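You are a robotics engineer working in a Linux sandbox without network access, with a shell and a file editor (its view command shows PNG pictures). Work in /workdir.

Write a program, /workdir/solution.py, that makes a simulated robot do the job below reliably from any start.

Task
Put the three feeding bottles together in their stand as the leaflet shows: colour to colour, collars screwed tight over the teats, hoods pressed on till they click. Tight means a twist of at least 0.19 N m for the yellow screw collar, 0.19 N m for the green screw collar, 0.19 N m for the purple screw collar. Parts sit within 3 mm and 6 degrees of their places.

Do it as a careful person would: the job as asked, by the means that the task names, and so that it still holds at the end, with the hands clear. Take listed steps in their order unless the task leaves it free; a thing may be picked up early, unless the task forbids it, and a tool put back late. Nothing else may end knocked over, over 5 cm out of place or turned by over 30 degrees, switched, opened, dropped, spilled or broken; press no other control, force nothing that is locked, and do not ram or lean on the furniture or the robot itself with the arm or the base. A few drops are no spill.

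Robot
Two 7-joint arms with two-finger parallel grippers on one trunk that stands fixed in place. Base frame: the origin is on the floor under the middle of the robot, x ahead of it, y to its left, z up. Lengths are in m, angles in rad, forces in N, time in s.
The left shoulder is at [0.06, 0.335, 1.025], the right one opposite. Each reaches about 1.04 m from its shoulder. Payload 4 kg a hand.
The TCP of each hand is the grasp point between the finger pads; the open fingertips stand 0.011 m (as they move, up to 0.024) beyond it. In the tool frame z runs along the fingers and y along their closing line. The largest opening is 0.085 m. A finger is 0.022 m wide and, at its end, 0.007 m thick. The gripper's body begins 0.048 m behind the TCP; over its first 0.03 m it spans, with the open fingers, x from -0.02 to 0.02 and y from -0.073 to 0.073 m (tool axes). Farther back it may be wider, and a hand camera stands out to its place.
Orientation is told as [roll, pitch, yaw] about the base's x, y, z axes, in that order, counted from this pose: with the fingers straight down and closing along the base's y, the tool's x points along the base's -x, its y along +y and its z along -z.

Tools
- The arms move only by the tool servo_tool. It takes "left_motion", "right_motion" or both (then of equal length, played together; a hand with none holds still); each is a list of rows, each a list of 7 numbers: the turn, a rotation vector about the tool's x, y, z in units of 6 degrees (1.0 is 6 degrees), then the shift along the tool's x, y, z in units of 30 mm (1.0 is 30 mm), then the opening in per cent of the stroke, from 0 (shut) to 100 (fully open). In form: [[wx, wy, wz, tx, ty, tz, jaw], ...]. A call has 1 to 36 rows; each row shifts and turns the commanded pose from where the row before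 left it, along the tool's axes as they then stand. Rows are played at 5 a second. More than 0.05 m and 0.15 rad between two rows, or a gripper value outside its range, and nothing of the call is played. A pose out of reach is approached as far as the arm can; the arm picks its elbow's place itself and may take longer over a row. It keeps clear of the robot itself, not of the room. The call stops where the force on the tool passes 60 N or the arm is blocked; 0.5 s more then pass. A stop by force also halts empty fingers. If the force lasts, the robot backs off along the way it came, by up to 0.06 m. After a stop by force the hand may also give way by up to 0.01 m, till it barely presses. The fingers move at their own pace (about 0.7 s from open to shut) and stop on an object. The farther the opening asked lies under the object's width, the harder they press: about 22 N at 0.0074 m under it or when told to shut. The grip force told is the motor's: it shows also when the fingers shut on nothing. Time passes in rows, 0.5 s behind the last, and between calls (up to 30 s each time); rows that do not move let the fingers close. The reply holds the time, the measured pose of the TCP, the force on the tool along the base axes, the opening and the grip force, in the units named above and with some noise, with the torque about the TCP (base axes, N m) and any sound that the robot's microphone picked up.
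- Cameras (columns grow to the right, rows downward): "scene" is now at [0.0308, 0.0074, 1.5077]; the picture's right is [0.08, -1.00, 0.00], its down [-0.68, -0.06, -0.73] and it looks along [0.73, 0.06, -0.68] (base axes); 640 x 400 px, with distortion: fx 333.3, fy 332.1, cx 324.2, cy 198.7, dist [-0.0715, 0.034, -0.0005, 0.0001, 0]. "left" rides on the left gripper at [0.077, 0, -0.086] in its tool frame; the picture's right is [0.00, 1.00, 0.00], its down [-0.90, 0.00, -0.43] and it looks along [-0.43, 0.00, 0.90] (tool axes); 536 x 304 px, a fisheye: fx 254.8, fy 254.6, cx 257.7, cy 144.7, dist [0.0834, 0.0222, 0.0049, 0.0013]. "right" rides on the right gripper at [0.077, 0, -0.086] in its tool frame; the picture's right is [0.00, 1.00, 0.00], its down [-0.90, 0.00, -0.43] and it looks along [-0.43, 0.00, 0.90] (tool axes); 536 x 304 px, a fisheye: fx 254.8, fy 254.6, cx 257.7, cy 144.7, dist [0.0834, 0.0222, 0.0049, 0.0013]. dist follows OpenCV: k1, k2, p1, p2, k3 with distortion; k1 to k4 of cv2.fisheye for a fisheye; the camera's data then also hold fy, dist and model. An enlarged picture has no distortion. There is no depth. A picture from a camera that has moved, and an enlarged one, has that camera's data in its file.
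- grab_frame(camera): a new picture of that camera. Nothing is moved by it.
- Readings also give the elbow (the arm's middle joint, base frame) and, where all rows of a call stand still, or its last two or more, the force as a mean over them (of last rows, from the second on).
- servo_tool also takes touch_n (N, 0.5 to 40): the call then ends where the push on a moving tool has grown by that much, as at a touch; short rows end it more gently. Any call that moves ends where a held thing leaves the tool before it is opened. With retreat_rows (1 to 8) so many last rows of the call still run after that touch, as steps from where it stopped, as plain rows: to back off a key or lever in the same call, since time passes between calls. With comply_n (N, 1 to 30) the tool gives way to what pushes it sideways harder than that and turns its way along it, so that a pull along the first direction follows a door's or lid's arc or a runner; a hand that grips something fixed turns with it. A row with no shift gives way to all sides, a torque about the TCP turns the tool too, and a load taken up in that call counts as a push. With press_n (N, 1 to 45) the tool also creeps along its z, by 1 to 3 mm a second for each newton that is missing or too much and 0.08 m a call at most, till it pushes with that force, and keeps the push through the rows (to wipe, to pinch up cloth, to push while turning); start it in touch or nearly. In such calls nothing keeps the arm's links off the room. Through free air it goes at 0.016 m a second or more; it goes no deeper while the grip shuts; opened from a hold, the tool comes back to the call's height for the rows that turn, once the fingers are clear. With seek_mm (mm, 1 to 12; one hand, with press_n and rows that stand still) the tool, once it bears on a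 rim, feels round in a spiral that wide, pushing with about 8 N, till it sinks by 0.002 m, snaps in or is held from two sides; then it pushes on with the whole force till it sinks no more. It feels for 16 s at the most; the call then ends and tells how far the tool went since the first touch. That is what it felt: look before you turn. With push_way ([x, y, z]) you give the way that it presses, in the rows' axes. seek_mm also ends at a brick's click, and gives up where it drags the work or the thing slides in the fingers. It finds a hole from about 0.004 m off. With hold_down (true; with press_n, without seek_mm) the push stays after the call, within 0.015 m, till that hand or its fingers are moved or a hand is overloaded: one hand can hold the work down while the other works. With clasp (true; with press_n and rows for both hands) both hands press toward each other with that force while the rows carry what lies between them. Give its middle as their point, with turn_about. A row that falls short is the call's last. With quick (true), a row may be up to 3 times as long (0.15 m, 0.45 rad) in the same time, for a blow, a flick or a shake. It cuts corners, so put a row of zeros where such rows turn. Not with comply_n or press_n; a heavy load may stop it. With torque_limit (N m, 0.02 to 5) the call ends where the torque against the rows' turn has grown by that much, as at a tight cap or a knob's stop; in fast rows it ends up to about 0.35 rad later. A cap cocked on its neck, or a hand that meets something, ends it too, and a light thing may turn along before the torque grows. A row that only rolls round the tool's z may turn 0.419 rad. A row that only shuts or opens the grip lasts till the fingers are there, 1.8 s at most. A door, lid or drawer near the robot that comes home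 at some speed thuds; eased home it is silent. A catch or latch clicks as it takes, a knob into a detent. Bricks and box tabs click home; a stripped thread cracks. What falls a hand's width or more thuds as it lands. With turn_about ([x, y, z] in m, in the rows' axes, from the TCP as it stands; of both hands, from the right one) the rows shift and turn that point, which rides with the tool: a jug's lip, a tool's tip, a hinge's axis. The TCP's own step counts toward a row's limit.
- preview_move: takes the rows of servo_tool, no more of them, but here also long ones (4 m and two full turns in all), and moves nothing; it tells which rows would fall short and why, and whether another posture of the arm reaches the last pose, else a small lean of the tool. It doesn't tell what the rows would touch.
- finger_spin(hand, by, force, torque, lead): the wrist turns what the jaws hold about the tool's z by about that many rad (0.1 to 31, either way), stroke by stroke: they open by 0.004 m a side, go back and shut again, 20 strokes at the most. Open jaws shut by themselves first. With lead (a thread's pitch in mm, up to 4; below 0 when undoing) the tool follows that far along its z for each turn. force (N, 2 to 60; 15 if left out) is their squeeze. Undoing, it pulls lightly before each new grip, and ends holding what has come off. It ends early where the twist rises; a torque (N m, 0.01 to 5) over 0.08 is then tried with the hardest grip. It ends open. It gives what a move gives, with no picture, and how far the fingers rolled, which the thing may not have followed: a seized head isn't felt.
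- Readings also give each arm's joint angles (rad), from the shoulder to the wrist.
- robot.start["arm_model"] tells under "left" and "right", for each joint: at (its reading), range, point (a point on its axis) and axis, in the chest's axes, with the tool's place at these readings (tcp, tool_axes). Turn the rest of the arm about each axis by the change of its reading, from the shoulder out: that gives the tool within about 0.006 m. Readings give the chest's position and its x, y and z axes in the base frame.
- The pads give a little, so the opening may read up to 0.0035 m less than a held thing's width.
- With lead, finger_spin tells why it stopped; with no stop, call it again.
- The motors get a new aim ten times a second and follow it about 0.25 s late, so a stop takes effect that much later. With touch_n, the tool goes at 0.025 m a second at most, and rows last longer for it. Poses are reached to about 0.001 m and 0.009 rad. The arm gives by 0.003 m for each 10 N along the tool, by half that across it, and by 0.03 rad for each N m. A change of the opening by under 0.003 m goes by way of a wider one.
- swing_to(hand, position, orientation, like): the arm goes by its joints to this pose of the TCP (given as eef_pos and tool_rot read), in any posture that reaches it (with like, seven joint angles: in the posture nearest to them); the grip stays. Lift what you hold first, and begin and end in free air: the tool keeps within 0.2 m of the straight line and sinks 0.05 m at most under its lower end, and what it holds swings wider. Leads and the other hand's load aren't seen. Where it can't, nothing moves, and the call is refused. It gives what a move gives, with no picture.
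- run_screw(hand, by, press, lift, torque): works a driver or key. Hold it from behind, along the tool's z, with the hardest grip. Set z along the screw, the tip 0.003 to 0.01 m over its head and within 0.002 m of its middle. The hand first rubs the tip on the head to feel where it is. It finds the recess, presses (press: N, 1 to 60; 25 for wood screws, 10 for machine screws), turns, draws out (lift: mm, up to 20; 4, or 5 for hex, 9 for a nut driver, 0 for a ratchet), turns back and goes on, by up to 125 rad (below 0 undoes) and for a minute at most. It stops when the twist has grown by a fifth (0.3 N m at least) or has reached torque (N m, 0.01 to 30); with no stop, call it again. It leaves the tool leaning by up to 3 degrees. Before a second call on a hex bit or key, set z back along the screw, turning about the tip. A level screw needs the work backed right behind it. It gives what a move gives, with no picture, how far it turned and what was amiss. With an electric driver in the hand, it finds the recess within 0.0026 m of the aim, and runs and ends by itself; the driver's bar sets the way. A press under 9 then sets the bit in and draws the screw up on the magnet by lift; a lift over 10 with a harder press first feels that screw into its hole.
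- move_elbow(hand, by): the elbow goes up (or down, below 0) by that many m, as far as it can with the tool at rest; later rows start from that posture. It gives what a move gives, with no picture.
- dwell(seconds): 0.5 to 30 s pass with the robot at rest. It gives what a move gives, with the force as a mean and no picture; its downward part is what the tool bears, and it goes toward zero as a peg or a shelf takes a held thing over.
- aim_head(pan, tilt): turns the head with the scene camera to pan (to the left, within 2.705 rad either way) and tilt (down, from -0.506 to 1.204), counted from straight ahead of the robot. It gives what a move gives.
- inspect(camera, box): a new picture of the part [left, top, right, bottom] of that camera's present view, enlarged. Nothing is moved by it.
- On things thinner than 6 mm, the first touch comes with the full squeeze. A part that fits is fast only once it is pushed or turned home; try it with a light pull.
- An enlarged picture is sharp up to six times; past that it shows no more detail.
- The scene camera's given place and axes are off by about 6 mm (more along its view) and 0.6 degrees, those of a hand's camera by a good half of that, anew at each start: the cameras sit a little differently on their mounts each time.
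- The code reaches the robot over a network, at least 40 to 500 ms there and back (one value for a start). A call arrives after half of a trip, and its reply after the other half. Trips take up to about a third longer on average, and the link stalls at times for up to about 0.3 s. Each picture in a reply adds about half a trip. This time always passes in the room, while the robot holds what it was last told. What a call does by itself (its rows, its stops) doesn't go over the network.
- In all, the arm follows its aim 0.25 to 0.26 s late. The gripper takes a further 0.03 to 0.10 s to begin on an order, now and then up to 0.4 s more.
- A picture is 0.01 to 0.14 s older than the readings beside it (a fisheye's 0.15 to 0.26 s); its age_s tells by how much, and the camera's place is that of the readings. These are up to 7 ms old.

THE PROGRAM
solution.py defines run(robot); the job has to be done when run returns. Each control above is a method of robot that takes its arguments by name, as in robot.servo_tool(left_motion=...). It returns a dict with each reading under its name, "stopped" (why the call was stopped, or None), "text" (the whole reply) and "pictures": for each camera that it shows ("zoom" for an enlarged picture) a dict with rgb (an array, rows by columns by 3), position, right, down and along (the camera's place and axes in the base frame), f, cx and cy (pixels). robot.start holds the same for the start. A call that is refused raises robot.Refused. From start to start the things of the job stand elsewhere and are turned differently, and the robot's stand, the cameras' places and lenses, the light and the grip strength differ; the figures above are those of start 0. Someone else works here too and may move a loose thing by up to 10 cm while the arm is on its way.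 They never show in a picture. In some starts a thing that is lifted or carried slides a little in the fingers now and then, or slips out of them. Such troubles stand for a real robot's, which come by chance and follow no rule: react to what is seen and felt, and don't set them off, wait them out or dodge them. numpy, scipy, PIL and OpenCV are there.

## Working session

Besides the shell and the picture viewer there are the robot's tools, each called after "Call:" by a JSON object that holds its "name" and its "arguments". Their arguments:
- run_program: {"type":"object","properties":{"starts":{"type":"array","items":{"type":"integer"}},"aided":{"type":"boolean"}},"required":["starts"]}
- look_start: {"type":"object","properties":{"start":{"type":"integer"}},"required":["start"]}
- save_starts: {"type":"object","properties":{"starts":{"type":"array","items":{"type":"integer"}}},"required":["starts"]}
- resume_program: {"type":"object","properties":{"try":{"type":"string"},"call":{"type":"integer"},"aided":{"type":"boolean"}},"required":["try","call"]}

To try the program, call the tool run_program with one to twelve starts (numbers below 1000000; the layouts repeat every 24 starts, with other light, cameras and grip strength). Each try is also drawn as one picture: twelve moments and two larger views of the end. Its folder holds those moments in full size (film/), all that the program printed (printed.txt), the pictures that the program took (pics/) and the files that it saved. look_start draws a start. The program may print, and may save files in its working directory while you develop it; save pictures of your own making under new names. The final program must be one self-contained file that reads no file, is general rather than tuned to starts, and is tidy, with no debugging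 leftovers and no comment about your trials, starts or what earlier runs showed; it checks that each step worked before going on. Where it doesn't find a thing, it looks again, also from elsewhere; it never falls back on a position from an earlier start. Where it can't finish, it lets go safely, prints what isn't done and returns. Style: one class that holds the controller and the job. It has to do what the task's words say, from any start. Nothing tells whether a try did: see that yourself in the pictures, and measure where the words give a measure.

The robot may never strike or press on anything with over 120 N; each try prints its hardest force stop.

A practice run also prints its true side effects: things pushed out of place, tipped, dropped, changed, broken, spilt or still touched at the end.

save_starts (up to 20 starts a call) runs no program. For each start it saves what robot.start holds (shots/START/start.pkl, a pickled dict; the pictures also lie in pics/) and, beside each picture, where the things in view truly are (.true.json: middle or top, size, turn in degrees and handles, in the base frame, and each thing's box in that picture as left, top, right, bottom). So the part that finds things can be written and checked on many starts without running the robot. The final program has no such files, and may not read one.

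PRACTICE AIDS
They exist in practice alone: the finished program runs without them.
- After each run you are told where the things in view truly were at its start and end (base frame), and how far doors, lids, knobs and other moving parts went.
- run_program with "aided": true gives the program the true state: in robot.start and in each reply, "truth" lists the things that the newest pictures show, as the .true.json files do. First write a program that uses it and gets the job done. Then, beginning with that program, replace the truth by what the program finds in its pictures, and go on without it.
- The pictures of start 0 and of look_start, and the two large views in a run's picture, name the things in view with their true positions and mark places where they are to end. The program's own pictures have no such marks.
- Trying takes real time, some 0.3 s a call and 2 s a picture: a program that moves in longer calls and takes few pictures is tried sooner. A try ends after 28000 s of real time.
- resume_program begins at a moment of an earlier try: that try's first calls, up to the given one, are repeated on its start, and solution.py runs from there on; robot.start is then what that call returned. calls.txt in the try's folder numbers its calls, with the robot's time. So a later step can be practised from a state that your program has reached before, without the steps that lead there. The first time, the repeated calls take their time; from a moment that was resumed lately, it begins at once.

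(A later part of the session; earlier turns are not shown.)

```bash
cd /workdir; cat src/d_see.py
```

```text
    # ---------------------------------------------------------------- pictures

    def picture(self, hand, centre=None, radius=0.0):
        """A picture from the hand's camera: the whole view, or enlarged round a ball in the room."""
        tcp, tool = self.frame(hand)
        if centre is None:
            lens = self.robot.grab_frame(camera=hand)["pictures"][hand]
        else:
            whole = self.robot.start["pictures"][hand]
            seen = ((centre - tcp) @ tool - CAMERA) @ CAMERA_AXES
            half = max(whole["f"] * np.arcsin(min(radius / np.linalg.norm(seen), 0.6)), 30)
            size, margin = np.array(whole["rgb"].shape[1::-1]), np.array([half, min(half, 100)])
            spot = np.clip(fisheye(seen, whole), margin, size - margin)
            box = [*np.maximum(spot - half, 0), *np.minimum(spot + half, size)]
            lens = self.robot.inspect(camera=hand, box=[int(edge) for edge in box])["pictures"]["zoom"]
        turn = Rotation.from_matrix(np.array([lens["right"], lens["down"], lens["along"]]).T)
        return SimpleNamespace(hand=hand, lens=lens, whole=centre is None, turn=turn, tcp=tcp, tool=tool, edges=None,
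                               opening=self.state[hand + "_opening"], rgb=np.float32(lens["rgb"] / self.white[hand]))

    def eye(self, view):
        return view.lens["position"] + view.turn.apply(self.mount[view.hand][:3])

    def project(self, view, points):
        lens, turn = view.lens, view.turn * Rotation.from_rotvec(self.mount[view.hand][3:])
        seen = (points - self.eye(view)) @ turn.as_matrix()
        if view.whole:
            return fisheye(seen, lens)
        return seen[..., :2] / np.maximum(seen[..., 2:], 1e-6) * lens["f"] + [lens["cx"], lens["cy"]]

    def behind_fingers(self, view, points):
        start, end = (points - view.tcp) @ view.tool, (self.eye(view) - view.tcp) @ view.tool
        rays = start[:, None] + (end - start)[:, None] * np.arange(0, 0.9, 0.02)[:, None]
        return np.any([((rays > low - 0.0005) & (rays < high + 0.0005)).all(-1).any(-1)
                       for low, high in hand_boxes(view.opening)[:9]], 0)

    def match(self, view, thing, free, rounds=MATCH_ROUNDS):
        """Moves a round thing, in the ways that are free, until its edges lie on the picture's.

        Returns the moved thing, with a score between 0 and 1 for how well they do.
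        """
        if view.edges is None:
            view.edges = edge_field(view.rgb)
        eye, pivot, random = self.eye(view), middle(thing), np.random.default_rng(0)
        scale = view.lens["f"] / np.linalg.norm(pivot - eye)
        in_ring = thing.kind == "bottle" and any(apart(thing.foot, ring) < 0.015 for ring in self.rings.values())
        floor = self.table + RING_HEIGHT if in_ring else 0.0

        def motion(guesses):
            turn = Rotation.from_rotvec(guesses @ free[:, 3:]).as_matrix()
            return pivot + guesses @ free[:, :3] - turn @ pivot, turn

        def pixels(guesses):
            shift, turn = motion(guesses)
            return self.project(view, shift[:, None] + points @ np.swapaxes(turn, 1, 2))

        def scores(guesses):
            return dot(look_up(field, pixels(guesses)), doubled).mean(1)

        def merits(guesses):
            fit = scores(guesses)
            return fit / max(fit.max(), 1e-3) - 0.004 * dot(guesses, guesses)

        guesses = np.zeros((1, len(free)))
        for blur, keep, brood in rounds:
            shift, turn = motion(guesses[0])
            points, directions = outline(thing.kind, shift + turn @ thing.foot, turn @ thing.axis, eye)
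            seen = np.flatnonzero((points[:, 2] > floor) & ~self.behind_fingers(view, points))[::1 + (blur > 0.0005)]
            if len(seen) < 15:
                return altered(thing, score=0.0)
            along = unit(self.project(view, points + 1e-4 * directions) - self.project(view, points))[seen]
            doubled = np.column_stack([along[:, 1] ** 2 - along[:, 0] ** 2, -2 * along[:, 0] * along[:, 1]])
            points, field = (points[seen] - shift) @ turn, cv2.GaussianBlur(view.edges, (0, 0), blur * scale)
            # A step's size is such that it moves the edges by about their blur.
            moves = dot(pixels(guesses[0] + 0.1 * np.eye(len(free))) - pixels(guesses[:1]), along[:, ::-1] * [1, -1])
            stiffness = moves @ moves.T / len(points) / (0.1 * scale * blur) ** 2 + np.eye(len(free))
            step = np.linalg.cholesky(np.linalg.inv(stiffness))
            if len(guesses) < keep:
                scattered = random.normal(0, 1.3, (120 * keep, len(free)))
                for guess in scattered[np.argsort(-merits(scattered))[:400]]:
                    if len(guesses) < keep and dot((guesses - guess) @ stiffness, guesses - guess).min() > 1.5:
                        guesses = np.vstack([guesses, guess])
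            for size in (0.7, 0.4):
                young = guesses[:, None] + random.normal(0, size, (len(guesses), brood, len(free))) @ step.T
                young[:, 0] = guesses
                merit = merits(young.reshape(-1, len(free))).reshape(len(guesses), brood)
                guesses = young[np.arange(len(young)), merit.argmax(1)][np.argsort(-merit.max(1))[:keep]]
        shift, turn = motion(guesses[0])
        return altered(thing, foot=shift + turn @ thing.foot, axis=turn @ thing.axis, score=scores(guesses[:1])[0])

    def has_colour(self, view, part):
        """Whether the picture shows the part's own colour where the part is taken to be."""
        radius, height = PARTS[part.kind].patch
        sight = self.eye(view) - part.foot
        toward = unit(sight - (sight @ part.axis) * part.axis)
        arc = np.outer(np.cos(np.linspace(-1, 1, 21)), toward) + np.outer(np.sin(np.linspace(-1, 1, 21)),
                                                                          np.cross(part.axis, toward))
        rgb = look_up(view.rgb, self.project(view, part.foot + height * part.axis + radius * arc))
        strength, off = np.median(chroma(rgb, part.colour), 1)
        self.note(f"colour {part.kind} {part.colour} strength {strength:.2f} off {off / max(strength, .01):.2f}")
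        if part.colour is None:
            return 0.12 < strength < 0.6 and abs(off) < 0.3 * strength
        if part.kind == "bottle":
            return strength > 0.08 and abs(off) < 0.5 * strength
        return strength > 0.25 and abs(off) < (0.14 if part.colour == "yellow" else 0.35) * strength

    def map_of(self, view, height, spacing):
        """A grid of points at that height over the counter, and their colours in the picture."""
        x, y = np.meshgrid(np.arange(0.30, 1.0, spacing), np.arange(-0.66, 0.90, spacing), indexing="ij")
        points = np.stack([x, y, self.table + height + 0 * x], -1)
        return points, look_up(view.rgb, self.project(view, points), np.nan)

    def balance(self, hand):
        """Takes the counter's colour as this camera's white."""
        rgb = self.map_of(self.picture(hand), 0.0, 0.01)[1][14:54].reshape(-1, 3)
        rgb = rgb[np.isfinite(rgb[:, 0])]
        self.white[hand] = self.white[hand] * np.median(rgb[rgb.sum(1) > np.median(rgb.sum(1))], 0)

    # ------------------------------------------------------------------- stand

    def spot_stand(self, view):
        """Looks in a whole view for a row of three rings in the three colours; tells whether it is there."""
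        spacing = 0.0025
        points, rgb = self.map_of(view, RING_HEIGHT, spacing)
        radii = np.hypot(*np.mgrid[-20:21, -20:21]) * spacing
        bands = [(radii >= inner) & (radii <= outer) for inner, outer in ((0.030, 0.037), (0, 0.024), (0.042, 0.048))]
        kernel = sum(sign * band / band.sum() for sign, band in zip((1, -1, -1), bands))
        maps = [cv2.dilate(cv2.filter2D(np.clip(tint(rgb, colour), 0, 0.25), -1, kernel), np.ones((3, 3)))
                for colour in COLOURS]
        cells, headings = np.argwhere(maps[1] >= 0.5 * maps[1].max())[:2000], np.arange(0, 360, 2) * DEG
        ahead = level(headings)[:, :2] * RING_SPACING / spacing
        rings = np.array([look_up(ring, (cells[:, None] + side * ahead)[..., ::-1]) for ring, side in zip(maps, (-1, 0, 1))])
        merit = rings.min(0) + 0.1 * rings.sum(0)
        if not merit.size or merit.max() < 0.08:
            return False
        i, k = np.unravel_index(merit.argmax(), merit.shape)
        self.rings = dict(zip(COLOURS, stand_rings(*points[tuple(cells[i])], headings[k])))
        return True

    def match_ring(self, view, colour, within):
        ring = SimpleNamespace(kind="ring", foot=self.rings[colour], axis=UP)
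        return self.match(view, ring, freedom(np.diag([within, within, 0.003])))

    def calibration_poses(self, hand):
        """Poses from which the camera sees the stand from several sides and in several parts of its view."""
        stand, poses = self.rings[COLOURS[1]], []
        turn, lean = np.array(list(product(np.arange(-20, 21, 10), np.arange(-16, 21, 4)))).T
        for bear, tip, back, aside in ((-70, 28, 12, 0.04), (-20, 42, 12, -0.06), (10, 12, 22, 0.06), (70, 28, 12, -0.04)):
            heading = bearing(hand, stand) + (bear + turn) * DEG
            tool = axes(heading, (tip + lean) * DEG)
            sight = tool @ [-np.sin(back * DEG), 0, np.cos(back * DEG)]
            tcp = stand + aside * tool[..., 1] - tool @ CAMERA
            tcp += sight * ((self.table + TRAVEL_HEIGHT - tcp[:, 2]) / sight[:, 2])[:, None]
            options = np.column_stack([tcp, heading, (tip + lean) * DEG])
            cost = strain(hand, options) + (turn / 15) ** 2 + (lean / 8) ** 2
            cost += self.overhang(placed(hand_points(STROKE)[::3], options))
            if cost.min() < 40:
                poses.append(options[cost.argmin()])
        return poses

    def sight_rings(self, hand):
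        """Pictures of the stand from several sides, each with the pixels of the rings' centres."""
        sightings = []
        for pose in self.calibration_poses(hand):
            self.travel(hand, pose, rest=4)
            view = self.picture(hand, self.rings[COLOURS[1]], 0.14)
            rings = [self.match_ring(view, colour, 0.005) for colour in COLOURS]
            sightings += [(view, k, self.project(view, ring.foot)) for k, ring in enumerate(rings) if ring.score > GOOD_MATCH]
            self.note(f"rings {[round(float(ring.score), 2) for ring in rings]}")
        return sightings

    def calibrate(self, hand, sightings, doubt):
        """Finds how the camera sits on the hand and where the stand is; returns the counter's height."""
        row = self.rings[COLOURS[-1]] - self.rings[COLOURS[0]]
        start = np.r_[np.zeros(6), self.rings[COLOURS[1]][:2], self.table + RING_HEIGHT, np.arctan2(row[1], row[0])]
        doubts = np.r_[[0.003] * 3, [0.008] * 3, 1, 1, doubt, 1]

        def misses(guess):
            self.mount[hand], rings = guess[:6], stand_rings(*guess[6:])
            return np.concatenate([(self.project(view, rings[k]) - pixel) / 0.15 for view, k, pixel in sightings]
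                                  + [(guess - start) / doubts])

        best = least_squares(misses, start, loss="soft_l1", x_scale=1e-3).x
        self.note(f"calibrated {hand} {best * 1e3} median miss {np.median(np.abs(misses(best))):.2f}")
        self.require(np.median(np.abs(misses(best))) < 5, f"the {hand} camera's pictures of the stand do not agree")
        self.rings = dict(zip(COLOURS, stand_rings(*best[6:])))
        return best[8] - RING_HEIGHT

    def find_stand(self, hand):
        """Looks for the stand from one place after another; what is fitted has gone along with it."""
        for pose in self.survey_poses(hand) + self.survey_poses(hand, again=True):
            self.travel(hand, pose, rest=2)
            if not self.fitted:
                self.balance(hand)
            if self.spot_stand(self.picture(hand)):
                for (_, colour), part in self.fitted.items():
                    part.foot[:2] = self.rings[colour][:2]
                return
        raise RuntimeError("the stand is nowhere to be seen")

    # ------------------------------------------------------------------- parts

    def missing(self):
        """The kinds and colours of the parts whose place is not known."""
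        wanted = [(kind, None if kind == "teat" else colour) for kind in KINDS for colour in COLOURS]
        for part in self.parts:
            wanted.remove((part.kind, part.colour))
        return wanted

    def candidates(self, view, kind, colour):
        """Places on the counter at which the whole view has the colour that such a part would have, best first."""
        (radius, height), spacing = PARTS[kind].patch, 0.003
        points, rgb = self.map_of(view, height + TRAY_FLOOR / 2, spacing)
        full = {"bottle": 0.1, "teat": 0.2}.get(kind, 0.3)
        like = np.clip(tint(rgb, colour) / full, 0, 1)
        toward = self.eye(view) - points
        toward = np.float32(unit(toward[..., 1::-1]))
        cells = np.float32(np.moveaxis(np.indices(like.shape)[::-1], 0, -1))

        def around(radius, arc):
            turns = [np.float32([[np.cos(a), np.sin(a)], [-np.sin(a), np.cos(a)]]) for a in np.linspace(-arc, arc, 9)]
            return np.mean([look_up(like, cells + toward @ turn * (radius / spacing)) for turn in turns], 0)

        # A bottle's band shows on its near side only.
        arc = 1.0 if kind == "bottle" else 2.8
        merit = around(radius, arc) - around(PARTS[kind].bulk[0][0] + 0.01, arc)
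        if kind == "bottle":
            merit -= around(radius / 2, 2.8)
        merit = cv2.GaussianBlur(merit, (0, 0), 1.0)
        peaks = (merit == cv2.dilate(merit, np.ones((19, 19)))) & (merit > 0.45)
        return points[peaks][np.argsort(-merit[peaks])] - height * UP

    def recognise(self, hand, kind, colour, foot):
        """Looks closely at a place; returns the part of this colour that stands there, if any."""
        guess = SimpleNamespace(kind=kind, colour=colour, foot=foot, axis=UP, level=False, rims=[])
        view = self.picture(hand, middle(guess), tallness(kind) / 2 + 0.04)
        rivals = ("collar", "hood") if kind in ("collar", "hood") else (kind,)
        free = freedom(np.diag([0.006, 0.006, 0.002]))
        part = max((self.match(view, altered(guess, kind=rival), free) for rival in rivals), key=lambda part: part.score)
        self.note(f"recognise {kind} {colour} {foot} -> {part.kind} {part.foot} score {part.score:.2f}")
        if part.score > GOOD_MATCH and self.has_colour(view, part):
            part.foot[2] = max(part.foot[2], self.table)
            return part
        return None

    def scan(self, hand, near=None):
        """Looks for the missing parts in the hand's view, and for any that has newly come near the given place."""
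        view = self.picture(hand)
        wanted = self.missing() if near is None else self.missing() + [(part.kind, part.colour) for part in self.loose()]
        for kind, colour in dict.fromkeys(wanted):
            for foot in self.candidates(view, kind, colour)[:8]:
                lacking = (kind, colour) in self.missing()
                known = [(part.foot, 0.03) for part in self.parts] + [(ring, 0.055) for ring in self.rings.values()]
                if any(apart(foot, place) < room for place, room in known) or apart(foot, self.eye(view)) > 0.3:
                    continue
                if lacking or (near is not None and apart(foot, near) < 0.15):
                    self.enter(self.recognise(hand, kind, colour, foot))

    def enter(self, part):
        """Notes a part that was found, in place of the nearest loose one like it if there would be too many."""
        if part is None or any(apart(part.foot, other.foot) < 0.02 for other in self.parts):
            return
        if (part.kind, part.colour) not in self.missing():
            alike = [other for other in self.loose([part.kind]) if other.colour == part.colour]
            if not alike:
                return
            self.forget(min(alike, key=lambda other: apart(other.foot, part.foot)))
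        self.note(f"FOUND {named(part)} score {part.score:.2f}", part)
        self.parts.append(part)

    def forget(self, part):
        self.parts = [other for other in self.parts if other is not part]
        self.fitted = {place: other for place, other in self.fitted.items() if other is not part}
        self.last_seen, self.searches = part.foot.copy(), 0

    def survey_poses(self, hand, again=False):
        """Poses from which the camera sees this hand's side of the counter, or sees it in another way."""
        views = {"left": [(0.53, 0.04, 0, 34), (0.50, 0.22, 0, 14), (0.59, 0.40, 0, 30), (0.45, 0.56, 10, 20)],
                 "right": [(0.52, 0.02, 0, 34), (0.50, -0.17, 0, 16), (0.59, -0.36, 0, 30)]}[hand]
        if again:
            views = [(x, SIDE[hand] * y, SIDE[hand] * heading, lean) for x, y, heading, lean in (
                (0.62, 0.14, -20, 36), (0.40, 0.08, -25, 25), (0.64, 0.30, 0, 40), (0.42, 0.36, 0, 22), (0.55, 0.50, 10, 36))]
        return [np.array([x, y, self.table + PARK_HEIGHT, heading * DEG, lean * DEG]) for x, y, heading, lean in views]

    def sweep(self, hand, poses):
        for pose in poses:
            if self.missing():
                self.travel(hand, pose, rest=2)
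                self.scan(hand)

    def survey(self):
        """Finds the stand, sets both cameras right by it, measures the counter's height and finds the parts."""
        sightings, heights = {}, []
        for hand in HANDS[::-1]:
            self.find_stand(hand)
            sightings[hand] = self.sight_rings(hand)
            self.require(len(sightings[hand]) >= 6, f"the {hand} camera does not see the stand well enough")
            heights.append(self.calibrate(hand, sightings[hand], 0.02))
            self.table = np.mean(heights)
            for each in sightings:
                self.calibrate(each, sightings[each], 1e-5)
            self.sweep(hand, self.survey_poses(hand))
        self.calibrated = True

    def search(self):
        """Looks for the missing parts: first where one was last seen, then all over the counter."""
        if self.missing() and self.last_seen is not None:
            hand = min(HANDS, key=lambda hand: (hand in self.parked) * 0.2 - SIDE[hand] * self.last_seen[1])
            for slants, turn in (((18, 30), 0), ((0, 15), 1), ((18, 34), -1)):
                like = np.array([0, 0, 0, bearing(hand, self.last_seen) + turn, 20 * DEG])
                target = at_height(self.last_seen, self.table)
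                self.sweep(hand, [self.plan_view(hand, target, PARK_HEIGHT - 0.04, slants, (15, 30), like)[0]])
        for again, hand in product((True, False), HANDS):
            self.sweep(hand, self.survey_poses(hand, again))
        self.last_seen, self.searches = None, self.searches + 1

    def locate(self, hand, part):
        """Measures where exactly a part is that should be about where it was; tells whether it is there."""
        view = self.picture(hand, middle(part), tallness(part.kind) / 2 + 0.035)
        found = self.match(view, part, freedom(np.diag([0.004, 0.004, 0.0003 if part.level else 0.002])))
        if not part.level:
            found = self.settle(view, found)
        self.note(f"LOCATE {named(part)} moved {(found.foot - part.foot) * 1e3} tilt {tilt(found) / DEG:.1f} level {found.level} score {found.score:.2f}", found)
        if found.score < np.interp(apart(found.foot, part.foot), [0.001, 0.006], [POOR_MATCH, GOOD_MATCH]):
            return False
        part.foot = at_height(found.foot, part.foot[2]) if part.level else found.foot
        part.axis, part.level = found.axis, found.level
        return True

    def settle(self, view, part):
        """The part standing on the counter or on a tray's floor, whichever fits the picture, or else as it is."""
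        trials = [self.match(view, altered(part, foot=at_height(part.foot, self.table + floor), axis=UP, level=True),
                             freedom(np.diag([0.002, 0.002, 0])[:2]), MATCH_ROUNDS[2:]) for floor in (0, TRAY_FLOOR)]
        best = max(trials, key=lambda trial: trial.score)
        self.note(f"settle z {part.foot[2] - self.table:.4f} scores {part.score:.2f} {trials[0].score:.2f} {trials[1].score:.2f}")
        return best if best.score > 0.85 * part.score else part

    def is_seated(self, hand, part, seat):
        """Whether the picture shows the part upright on its seat; notes where it is in any case."""
        view = self.picture(hand, middle(part), tallness(part.kind) / 2 + 0.035)
        upright = altered(part, foot=at_height(part.foot, seat[2]), axis=UP)
        seated = self.match(view, upright, freedom(np.diag([0.003, 0.003, 0.0004])))
        askew = self.match(view, upright, freedom(np.diag([0.003, 0.003, 0.003]), 5 * DEG * np.eye(3)[:2]))
        wrong = askew.score > 1.2 * seated.score and (askew.foot[2] > seat[2] + 0.0018 or tilt(askew) > 4 * DEG)
        found = askew if wrong else seated
        self.note(f"SEATED {named(part)} {not wrong} off {(seated.foot - seat) * 1e3} score {seated.score:.2f}; askew {(askew.foot - seat) * 1e3} tilt {tilt(askew) / DEG:.1f} score {askew.score:.2f}", found)
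        if found.score > POOR_MATCH:
            part.foot, part.axis, part.level = found.foot if wrong else at_height(found.foot, seat[2]), found.axis, not wrong
        return not wrong and found.score > FAIR_MATCH and apart(found.foot, seat) < 0.005

    def locate_ring(self, hand, colour):
        ring = self.match_ring(self.picture(hand, self.rings[colour], 0.07), colour, 0.004)
        self.note(f"RING {colour} {ring.foot} moved {(ring.foot - self.rings[colour]) * 1e3} score {ring.score:.2f}")
        if ring.score > FAIR_MATCH:
            self.rings[colour] = at_height(ring.foot, self.table + RING_HEIGHT)
        return ring.score > FAIR_MATCH

    def held_part(self):
        """The held part where it is now."""
        tcp, tool = self.frame(self.held.hand)
        return altered(self.held.part, foot=tcp + tool @ self.held.foot, axis=tool @ self.held.axis)

    def check_grip(self, standing=False):
        """Measures how the held part sits in the fingers: while it still stands, or else if it has slid in them."""
        held, part = self.held, self.held_part()
        view = self.picture(held.hand, middle(part), tallness(part.kind) / 2 + 0.03)
        ahead, across, along = view.tool.T
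        sight = UP if standing else unit(middle(part) - self.eye(view))
        still = self.match(view, part, freedom((0.0015 if standing else 0.0005) * np.array([across, np.cross(across, sight)])))
        slid = self.match(view, part, freedom([0.004 * ahead, 0.0006 * across, 0.004 * along],
                                              [5 * DEG * across, 3 * DEG * np.cross(across, part.axis)]))
        found = slid if slid.score > 1.15 * still.score else still
        moved = found.score > FAIR_MATCH and (standing or found is slid or np.linalg.norm(still.foot - part.foot) > 0.0007)
        self.note(f"GRIP {part.kind} {'FIRST ' if standing else 'SLID ' * int(moved)}still {(still.foot - part.foot) @ view.tool * 1e3} {still.score:.2f} slid {(slid.foot - part.foot) @ view.tool * 1e3} turned {np.cross(part.axis, slid.axis) @ view.tool / DEG} {slid.score:.2f}", found if moved else part)
        if moved:
            held.foot, held.axis = (found.foot - view.tcp) @ view.tool, found.axis @ view.tool
        if moved and standing:
            self.midway[held.hand].append(held.foot[1])
```

```bash
cd /workdir; cat src/e_job.py; cat src/f_tail.py
```

```text
    # ---------------------------------------------------------------- handling

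    def observe(self, hand, target, like, slants=(0, 26)):
        """Takes the hand to where its camera has a good view of the target, past anything that it holds."""
        view, _ = self.plan_view(hand, target, TRAVEL_HEIGHT, slants, (5, 10) if self.held else (8, 32), like)
        self.travel(hand, view, rest=3)

    def lower(self, hand, pose, rest=0):
        """Comes down on the pose from above, stopping at any touch; tells whether it got there."""
        here = self.pose(hand)
        way = [step for step in self.climb(hand, pose)[::-1] if step[2] < here[2] + 0.005]
        if np.abs(here - (way + [pose])[0]).max() > 0.01 and here[2] > self.table + TRAVEL_HEIGHT - 0.01:
            self.go(hand, way.pop(0) if way else pose)
        return self.move(hand, *way, pose, step=0.02, rest=rest, touch_n=4)

    def withdraw(self, hand, straight=0.03):
        """Takes the hand up from among the things, at first without turning it."""
        if self.pose(hand)[2] < self.table + TRAVEL_HEIGHT - straight:
            self.shift(hand, straight * UP)
        if self.climb(hand, self.pose(hand)):
            self.go(hand, *self.climb(hand, self.pose(hand)), step=0.025)

    def expect(self, hand, part):
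        """Makes sure that a loose part is still where it was; if it is not, its place is unknown from now on."""
        if not self.locate(hand, part):
            self.forget(part)
            raise RuntimeError(f"the {named(part)} is no longer where it was")

    def pick(self, hand, part, like, goal, below):
        """Takes a loose part so that it can be put down at the goal; returns the pose for that."""
        shape = PARTS[part.kind]
        self.jaw[hand], part.level = shape.opening, False
        self.observe(hand, middle(part), like, (22, 34) if part.kind == "bottle" else (0, 26))
        self.expect(hand, part)
        plan, seen = self.plan_carry(part, goal, below, [hand]), part.foot.copy()
        self.require(np.isfinite(plan.cost), f"the {hand} hand cannot get at the {named(part)}")
        arrived = self.lower(hand, lifted(plan.pick, tallness(part.kind) - shape.pads[0] + 0.012), rest=2)
        self.expect(hand, part)
        self.require(apart(part.foot, seen) < 0.005, f"the {named(part)} has moved")
        pose = self.centred(hand, plan.pick + np.r_[part.foot - seen, 0, 0])
        arrived = arrived and self.home_in(hand, pose, np.zeros(3), (0.011, 0))
        if not arrived or self.state[hand + "_contact_force"][2] > 2.5:
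            side = np.sign(self.state[hand + "_torque"][:2] @ level(pose[3])[:2])
            part.rims.append((pose[3] + side * np.pi / 2, shape.opening / 2 + 0.002, 12))
            raise RuntimeError(f"a finger came down on something beside the {named(part)}")
        self.require(abs(self.set_jaw(hand, 0) - shape.width + 0.001) < 0.004, f"the fingers missed the {named(part)}")
        tcp, tool = self.frame(hand)
        self.held = SimpleNamespace(hand=hand, part=part, foot=(part.foot - tcp) @ tool, axis=UP @ tool)
        self.held.foot[1] = np.median(self.midway[hand])
        self.check_grip(standing=True)
        if part.level:
            self.vacated.append(part.foot.copy())
        self.withdraw(hand, 0.02)
        return plan.put

    def holding_pose(self, goal, heading):
        """The pose in which the held part stands upright with its foot at the goal."""
        lean = np.arctan2(self.held.axis[0], -self.held.axis[2])
        return np.array([*goal - axes(heading, lean) @ self.held.foot, heading, lean])

    def insert(self, goal, heading, offsets):
        """Lowers the held part onto its seat, trying at each offset until it does not catch; tells whether it is on."""
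        hand, kind = self.held.hand, self.held.part.kind
        entry, self.clicked = PARTS[kind].entry, False
        for offset in offsets:
            self.check_grip()
            self.require(abs(self.held.axis[1]) < np.sin(4.5 * DEG), f"the {kind} has slid askew in the fingers")
            pose = self.holding_pose(goal + offset, heading)
            if abs(self.pose(hand)[4] - pose[4]) > 1.5 * DEG:
                self.go(hand, lifted(pose, entry + 0.014))
            if self.home_in(hand, pose, self.held.foot, (entry + 0.008, entry + 0.003)):
                self.shift(hand, -(entry + 0.006) * UP, step=0.0015, touch_n=3)
                self.note(f"INSERT {kind} gap {(self.held_part().foot - goal) * 1e3} force {self.state[hand + '_contact_force']}")
                if self.press_home(hand, goal) if kind == "hood" else self.is_down(goal):
                    return True
            self.shift(hand, (goal[2] + entry + 0.016 - self.held_part().foot[2]) * UP, rest=2)
        return False

    def is_down(self, goal):
        """Whether the held part is at its seat's height, and not just pushed up in the fingers."""
        if self.held_part().foot[2] > goal[2] + 0.002:
            return False
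        self.check_grip()
        return self.held_part().foot[2] < goal[2] + 0.0025

    def press_home(self, hand, goal):
        """Presses the held hood down until it clicks; tells whether it did."""
        for _ in range(6):
            if self.clicked or self.held_part().foot[2] < goal[2] - 0.003 or self.state[hand + "_contact_force"][2] > 25:
                break
            self.shift(hand, -0.002 * UP, rest=1)
        return self.clicked

    def let_go(self):
        hand, part = self.held.hand, self.held.part
        part.foot, part.axis, part.rims, self.held = self.held_part().foot, UP, [], None
        self.set_jaw(hand, PARTS[part.kind].opening)
        self.withdraw(hand)

    def free_places(self, part):
        """The places that parts were taken from and that have room for this one."""
        others = self.obstacles([part])
        return [place for place in self.vacated if self.clearance(place[None] + 0.005 * UP, others) > 0.03]

    def put_down(self):
        """Stands the held part on the free place that is easiest to get at."""
        hand, part = self.held.hand, self.held.part
        self.check_grip()
        nearest, options = np.abs(LEANS - self.holding_pose(part.foot, 0.0)[4]).argmin(), []
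        for place in self.free_places(part) or [part.foot]:
            poses, costs = self.grasps(hand, part.kind, place, 0.02, [part])
            options.append((min(costs[nearest], 1e3) + apart(place, self.pose(hand)[:3]), place, poses[nearest, 3]))
        _, place, heading = min(options, key=lambda option: option[0])
        pose = self.holding_pose(place + 0.012 * UP, heading)
        self.travel(hand, raised(hand, pose, self.table + TRAVEL_HEIGHT))
        if self.lower(hand, pose):
            self.shift(hand, -0.022 * UP, step=0.0015, touch_n=3)
        self.let_go()

    def seat(self, kind, colour):
        """Where the foot of that part belongs."""
        centre = self.stack(colour)[-1].foot if self.stack(colour) else self.rings[colour]
        return np.array([*centre[:2], self.table + HOLE_FLOOR + PARTS[kind].seat])

    def locate_seat(self, hand, colour, like):
        """Measures the ring of that colour, or the topmost part in it; looks again from elsewhere if need be."""
        for turn in (0, 1, -1, 0):
            top = self.stack(colour)[-1] if self.stack(colour) else None
            self.observe(hand, middle(top) if top else self.rings[colour], like + [0, 0, 0, turn, 0],
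                         (22, 34) if top and top.kind == "bottle" else (0, 26))
            if self.locate(hand, top) if top else self.locate_ring(hand, colour):
                return
            if turn == -1:
                self.find_stand(hand)
        if top and top.kind != "hood" and colour not in self.tight:
            self.forget(top)
        raise RuntimeError(f"the {colour} place in the stand does not look as it should")

    def fit(self, part, colour, plan):
        """Takes a loose part to its place in the stand."""
        hand, kind = plan.hand, part.kind
        put = self.pick(hand, part, plan.pick, self.seat(kind, colour), self.stack(colour))
        around = 0.0012 * level(np.array([0, 3, 1, 4, 2, 5]) * np.pi / 3)
        for offsets in (np.zeros((3, 3)), [0 * UP, *around]):
            self.locate_seat(hand, colour, put)
            self.check_grip()
            goal = self.seat(kind, colour)
            if self.lower(hand, self.holding_pose(goal + (PARTS[kind].entry + 0.02) * UP, put[3]), rest=2):
                if self.insert(goal, put[3], offsets):
                    break
            self.withdraw(hand)
        else:
            raise RuntimeError(f"the {named(part)} does not go onto its place")
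        self.let_go()
        for turn in (0, 1):
            self.observe(hand, middle(part), put + [0, 0, 0, turn, 0], (22, 34) if kind == "bottle" else (12, 30))
            if self.is_seated(hand, part, goal) or kind == "hood":
                self.fitted[kind, colour], part.level = part, True
                return
        raise RuntimeError(f"the {named(part)} does not sit right")

    def set_aside(self, part):
        """Moves a loose part to a place left free by another one, if there is one that it can be taken to."""
        plans = [(self.plan_carry(part, place, []), place) for place in self.free_places(part)]
        plan, place = min(plans, key=lambda pair: pair[0].cost, default=(None, None))
        if plan and np.isfinite(plan.cost):
            self.pick(plan.hand, part, plan.pick, place, [])
            self.vacated = [place for place in self.vacated if apart(place, part.foot) > 0.02]
            self.put_down()

    # -------------------------------------------------------------- tightening

    def take_hold(self, hand, hold, bottle):
        """Comes down beside the bottle and grips it from the side, so that it cannot turn in the stand."""
        planned = bottle.foot.copy()
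        self.require(self.move(hand, hold.back, step=0.02, rest=3, touch_n=4), "something is in the holding hand's way")
        self.locate(hand, bottle)
        self.require(apart(bottle.foot, planned) < 0.008, f"the {named(bottle)} has moved")
        pose = self.centred(hand, hold.pose + np.r_[bottle.foot - planned, 0, 0])
        self.require(self.move(hand, pose, step=0.02, touch_n=3) and self.home_in(hand, pose, np.zeros(3), (0,))
                     and abs(self.set_jaw(hand, 0) - PARTS["bottle"].width) < 0.005,
                     f"the fingers missed the {named(bottle)}")

    def give_up_hold(self, hand, hold):
        self.set_jaw(hand, PARTS["bottle"].opening)
        back = at_height(hold.back, max(hold.back[2], self.pose(hand)[2]))
        self.go(hand, back, at_height(back, self.table + PARK_HEIGHT - 0.04), step=0.03)
        self.go(hand, self.level_hub(hand))
        self.swing(hand, self.hub(hand))
        self.park(hand)

    def twist(self, hand, centre):
        """The torque about the upright through the centre with which the hand was last resisted."""
        lever = self.frame(hand)[0] - centre
        return self.state[hand + "_torque"][2] + np.cross(lever, self.state[hand + "_contact_force"])[2]

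    def screw(self, hand, plan, collar):
        """Turns the collar in strokes, and in small steps once it resists, until it is tight."""
        shape, (first, last) = PARTS["collar"], plan.headings
        foot = np.array([*collar.foot[:2], self.table + HOLE_FLOOR + COLLAR_HOME])

        def gripping(heading):
            sunk = THREAD_PITCH * (first - heading) / (2 * np.pi)
            poses = grasp_poses(foot - np.multiply.outer(sunk, UP), (0.0, 0.013), shape.width, heading, plan.lean)
            return self.centred(hand, poses)

        def back_to(end):
            self.set_jaw(hand, shape.opening)
            start = self.pose(hand)[3]
            self.play(hand, gripping(np.linspace(start, end, int(abs(end - start) / 0.13) + 2)[1:]))

        self.require(self.lower(hand, lifted(gripping(plan.entry), 0.008)), "something is in the turning hand's way")
        down, twists = (-UP @ axes(first, plan.lean)).tolist(), []
        for count in range(int(3 * 2 * np.pi / (first - last))):
            back_to(first)
            self.home_in(hand, gripping(first), np.zeros(3), (0,))
            self.require(abs(self.set_jaw(hand, 0) - shape.width) < 0.005, f"the fingers missed the {named(collar)}")
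            press = dict(press_n=5, push_way=down) if count * (first - last) < 1.5 * np.pi else {}
            self.play(hand, gripping(np.linspace(first, last, int((first - last) / 0.13) + 2)[1:]), torque_limit=0.15, **press)
            resisted = self.state["stopped"] or self.twist(hand, foot) > 0.12
            while resisted and self.pose(hand)[3] > last - 5 * DEG:
                self.play(hand, [gripping(self.pose(hand)[3] - 3 * DEG)], rest=2)
                twists.append(self.twist(hand, foot))
                self.note(f"stroke {count} twist {twists[-1]:.2f}")
                if any(len(twists) >= steps and np.median(twists[-steps:]) > least for steps, least in TIGHT_TWISTS):
                    collar.foot[2] = foot[2]
                    return back_to(plan.entry)
        raise RuntimeError(f"the {named(collar)} does not get tight")

    def tighten(self, colour):
        """Screws a collar tight with one hand while the other holds its bottle."""
        collar, plan = self.fitted["collar", colour], self.plan_twist(colour)
        self.require(np.isfinite(plan.cost), f"the hands cannot both get at the {colour} bottle")
        hand, holder = plan.hand, OTHER[plan.hand]
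        self.note(f"TIGHTEN {colour} {hand} cost {plan.cost:.1f} headings {np.degrees(plan.headings)} entry {plan.entry / DEG:.0f} lean {plan.lean / DEG:.0f}")
        for each in HANDS:
            self.park(each)
        self.jaw[hand], self.jaw[holder] = PARTS["collar"].opening, PARTS["bottle"].opening
        self.go(holder, self.hub(holder))
        self.swing(holder, self.level_hub(holder), flipped=True)
        try:
            self.go(holder, at_height(plan.hold.back, self.table + PARK_HEIGHT - 0.04), lifted(plan.hold.back, 0.09))
            self.take_hold(holder, plan.hold, self.fitted["bottle", colour])
            over = grasp_poses(collar.foot, (0.0, 0.013), PARTS["collar"].width, plan.entry, plan.lean)
            self.go(hand, self.hub(hand), raised(hand, over, self.table + TRAVEL_HEIGHT), rest=3)
            self.require(self.locate(hand, collar), f"the {named(collar)} is not to be seen on its bottle")
            self.screw(hand, plan, collar)
            self.tight.add(colour)
        finally:
            self.clear(hand)
            self.park(hand)
            self.give_up_hold(holder, plan.hold)

    # --------------------------------------------------------------------- job

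    def loose(self, kinds=KINDS):
        return [part for part in self.parts
                if part.kind in kinds and not any(part is other for other in self.fitted.values())]

    def choose(self, kind):
        """The next part of this kind, its colour and its plan: the farthest one that is easy, else the easiest."""
        options = []
        for part in sorted(self.loose([kind]), key=lambda part: -part.foot[0]):
            for colour in COLOURS:
                if (kind, colour) in self.ready() and part.colour in (colour, None):
                    options.append((part, colour, self.plan_carry(part, self.seat(kind, colour), self.stack(colour))))
            if any(plan.cost < 8 for _, _, plan in options):
                break
        return min(options, key=lambda option: option[2].cost)

    def walled_in(self, part):
        """Whether the part will be hard to take once the parts before it stand in the stand."""
        if min(apart(part.foot, ring) for ring in self.rings.values()) > 0.16:
            return False
        earlier = KINDS[:KINDS.index(part.kind)]
        present = self.parts
        self.parts = self.loose(KINDS[KINDS.index(part.kind):]) + [
            SimpleNamespace(kind=kind, foot=self.seat(kind, colour), axis=UP) for kind in earlier for colour in COLOURS]
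        cost = min(self.grasps(hand, part.kind, part.foot, 0.02, [part])[1].min() for hand in HANDS)
        self.parts = present
        return cost > 10

    def assemble(self, kind):
        """Fits one part of this kind."""
        if kind == "bottle" and self.fitted:
            for part in filter(self.walled_in, self.loose(KINDS[1:])):
                self.set_aside(part)
        part, colour, plan = self.choose(kind)
        self.note(f"FIT {colour} {kind} {plan.hand} cost {plan.cost:.1f} pick {plan.pick} put {plan.put}")
        self.require(np.isfinite(plan.cost), f"no hand can get at the {named(part)}")
        self.fit(part, colour, plan)

    def to_do(self):
        """The steps that are left, in their order, each with its colour."""
        done = {*self.fitted, *(("tightening", colour) for colour in self.tight)}
        return [step for step in product((*KINDS[:3], "tightening", KINDS[3]), COLOURS) if step not in done]

    def ready(self):
        """The steps that are next for their bottle and have their part at hand."""
        at_hand = {(part.kind, colour) for part in self.loose() for colour in COLOURS if part.colour in (colour, None)}
        first = {colour: step for step, colour in self.to_do()[::-1]}
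        return [(step, colour) for step, colour in self.to_do()
                if first[colour] == step and (step == "tightening" or (step, colour) in at_hand)]

    def get_ready(self):
        """Lifts both hands and turns their cameras to the front."""
        for hand in HANDS:
            start, hub = self.pose(hand), self.hub(hand)
            up = at_height(start, max(start[2], self.table + PARK_HEIGHT))
            self.go(hand, up, np.r_[hub[:2], up[2:]], at_height(hub, up[2]))

    def clear(self, hand):
        """Leaves the hand empty, open and above the things."""
        if self.held and self.held.hand == hand:
            self.withdraw(hand)
            self.put_down()
        elif hand not in self.parked:
            if self.jaw[hand] == 0:
                self.set_jaw(hand, min(self.state[hand + "_opening"] + 0.012, STROKE))
            self.withdraw(hand)

    def advance(self):
        """Does the next step, after putting right what a failed one has left behind."""
        for hand in HANDS:
            self.clear(hand)
        if not self.calibrated:
            self.get_ready()
            self.survey()
        if self.missing() and not (self.searches and self.ready()):
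            self.search()
        elif self.ready()[0][0] == "tightening":
            self.tighten(self.ready()[0][1])
        else:
            self.assemble(self.ready()[0][0])

    def attempt(self, action):
        """Tells whether the action went through without trouble."""
        try:
            action()
        except (RuntimeError, self.robot.Refused) as trouble:
            self.troubles += 1
            print(f"Trouble: {trouble}.")
            return False
        return True

    def retire(self):
        for hand in HANDS:
            self.clear(hand)
        for hand in HANDS:
            self.park(hand)

    def run(self):
        while self.to_do() and (self.ready() or self.searches < 3) and self.troubles < MOST_TROUBLES:
            self.attempt(self.advance)
        any(self.attempt(self.retire) for _ in range(3))
        left = ", ".join(f"{colour} {step}" for step, colour in self.to_do())
        print(f"Not done: {left}." if left else "All three bottles are together: collars tight, hoods clicked on.")


def run(robot):
    BottleJob(robot).run()
```

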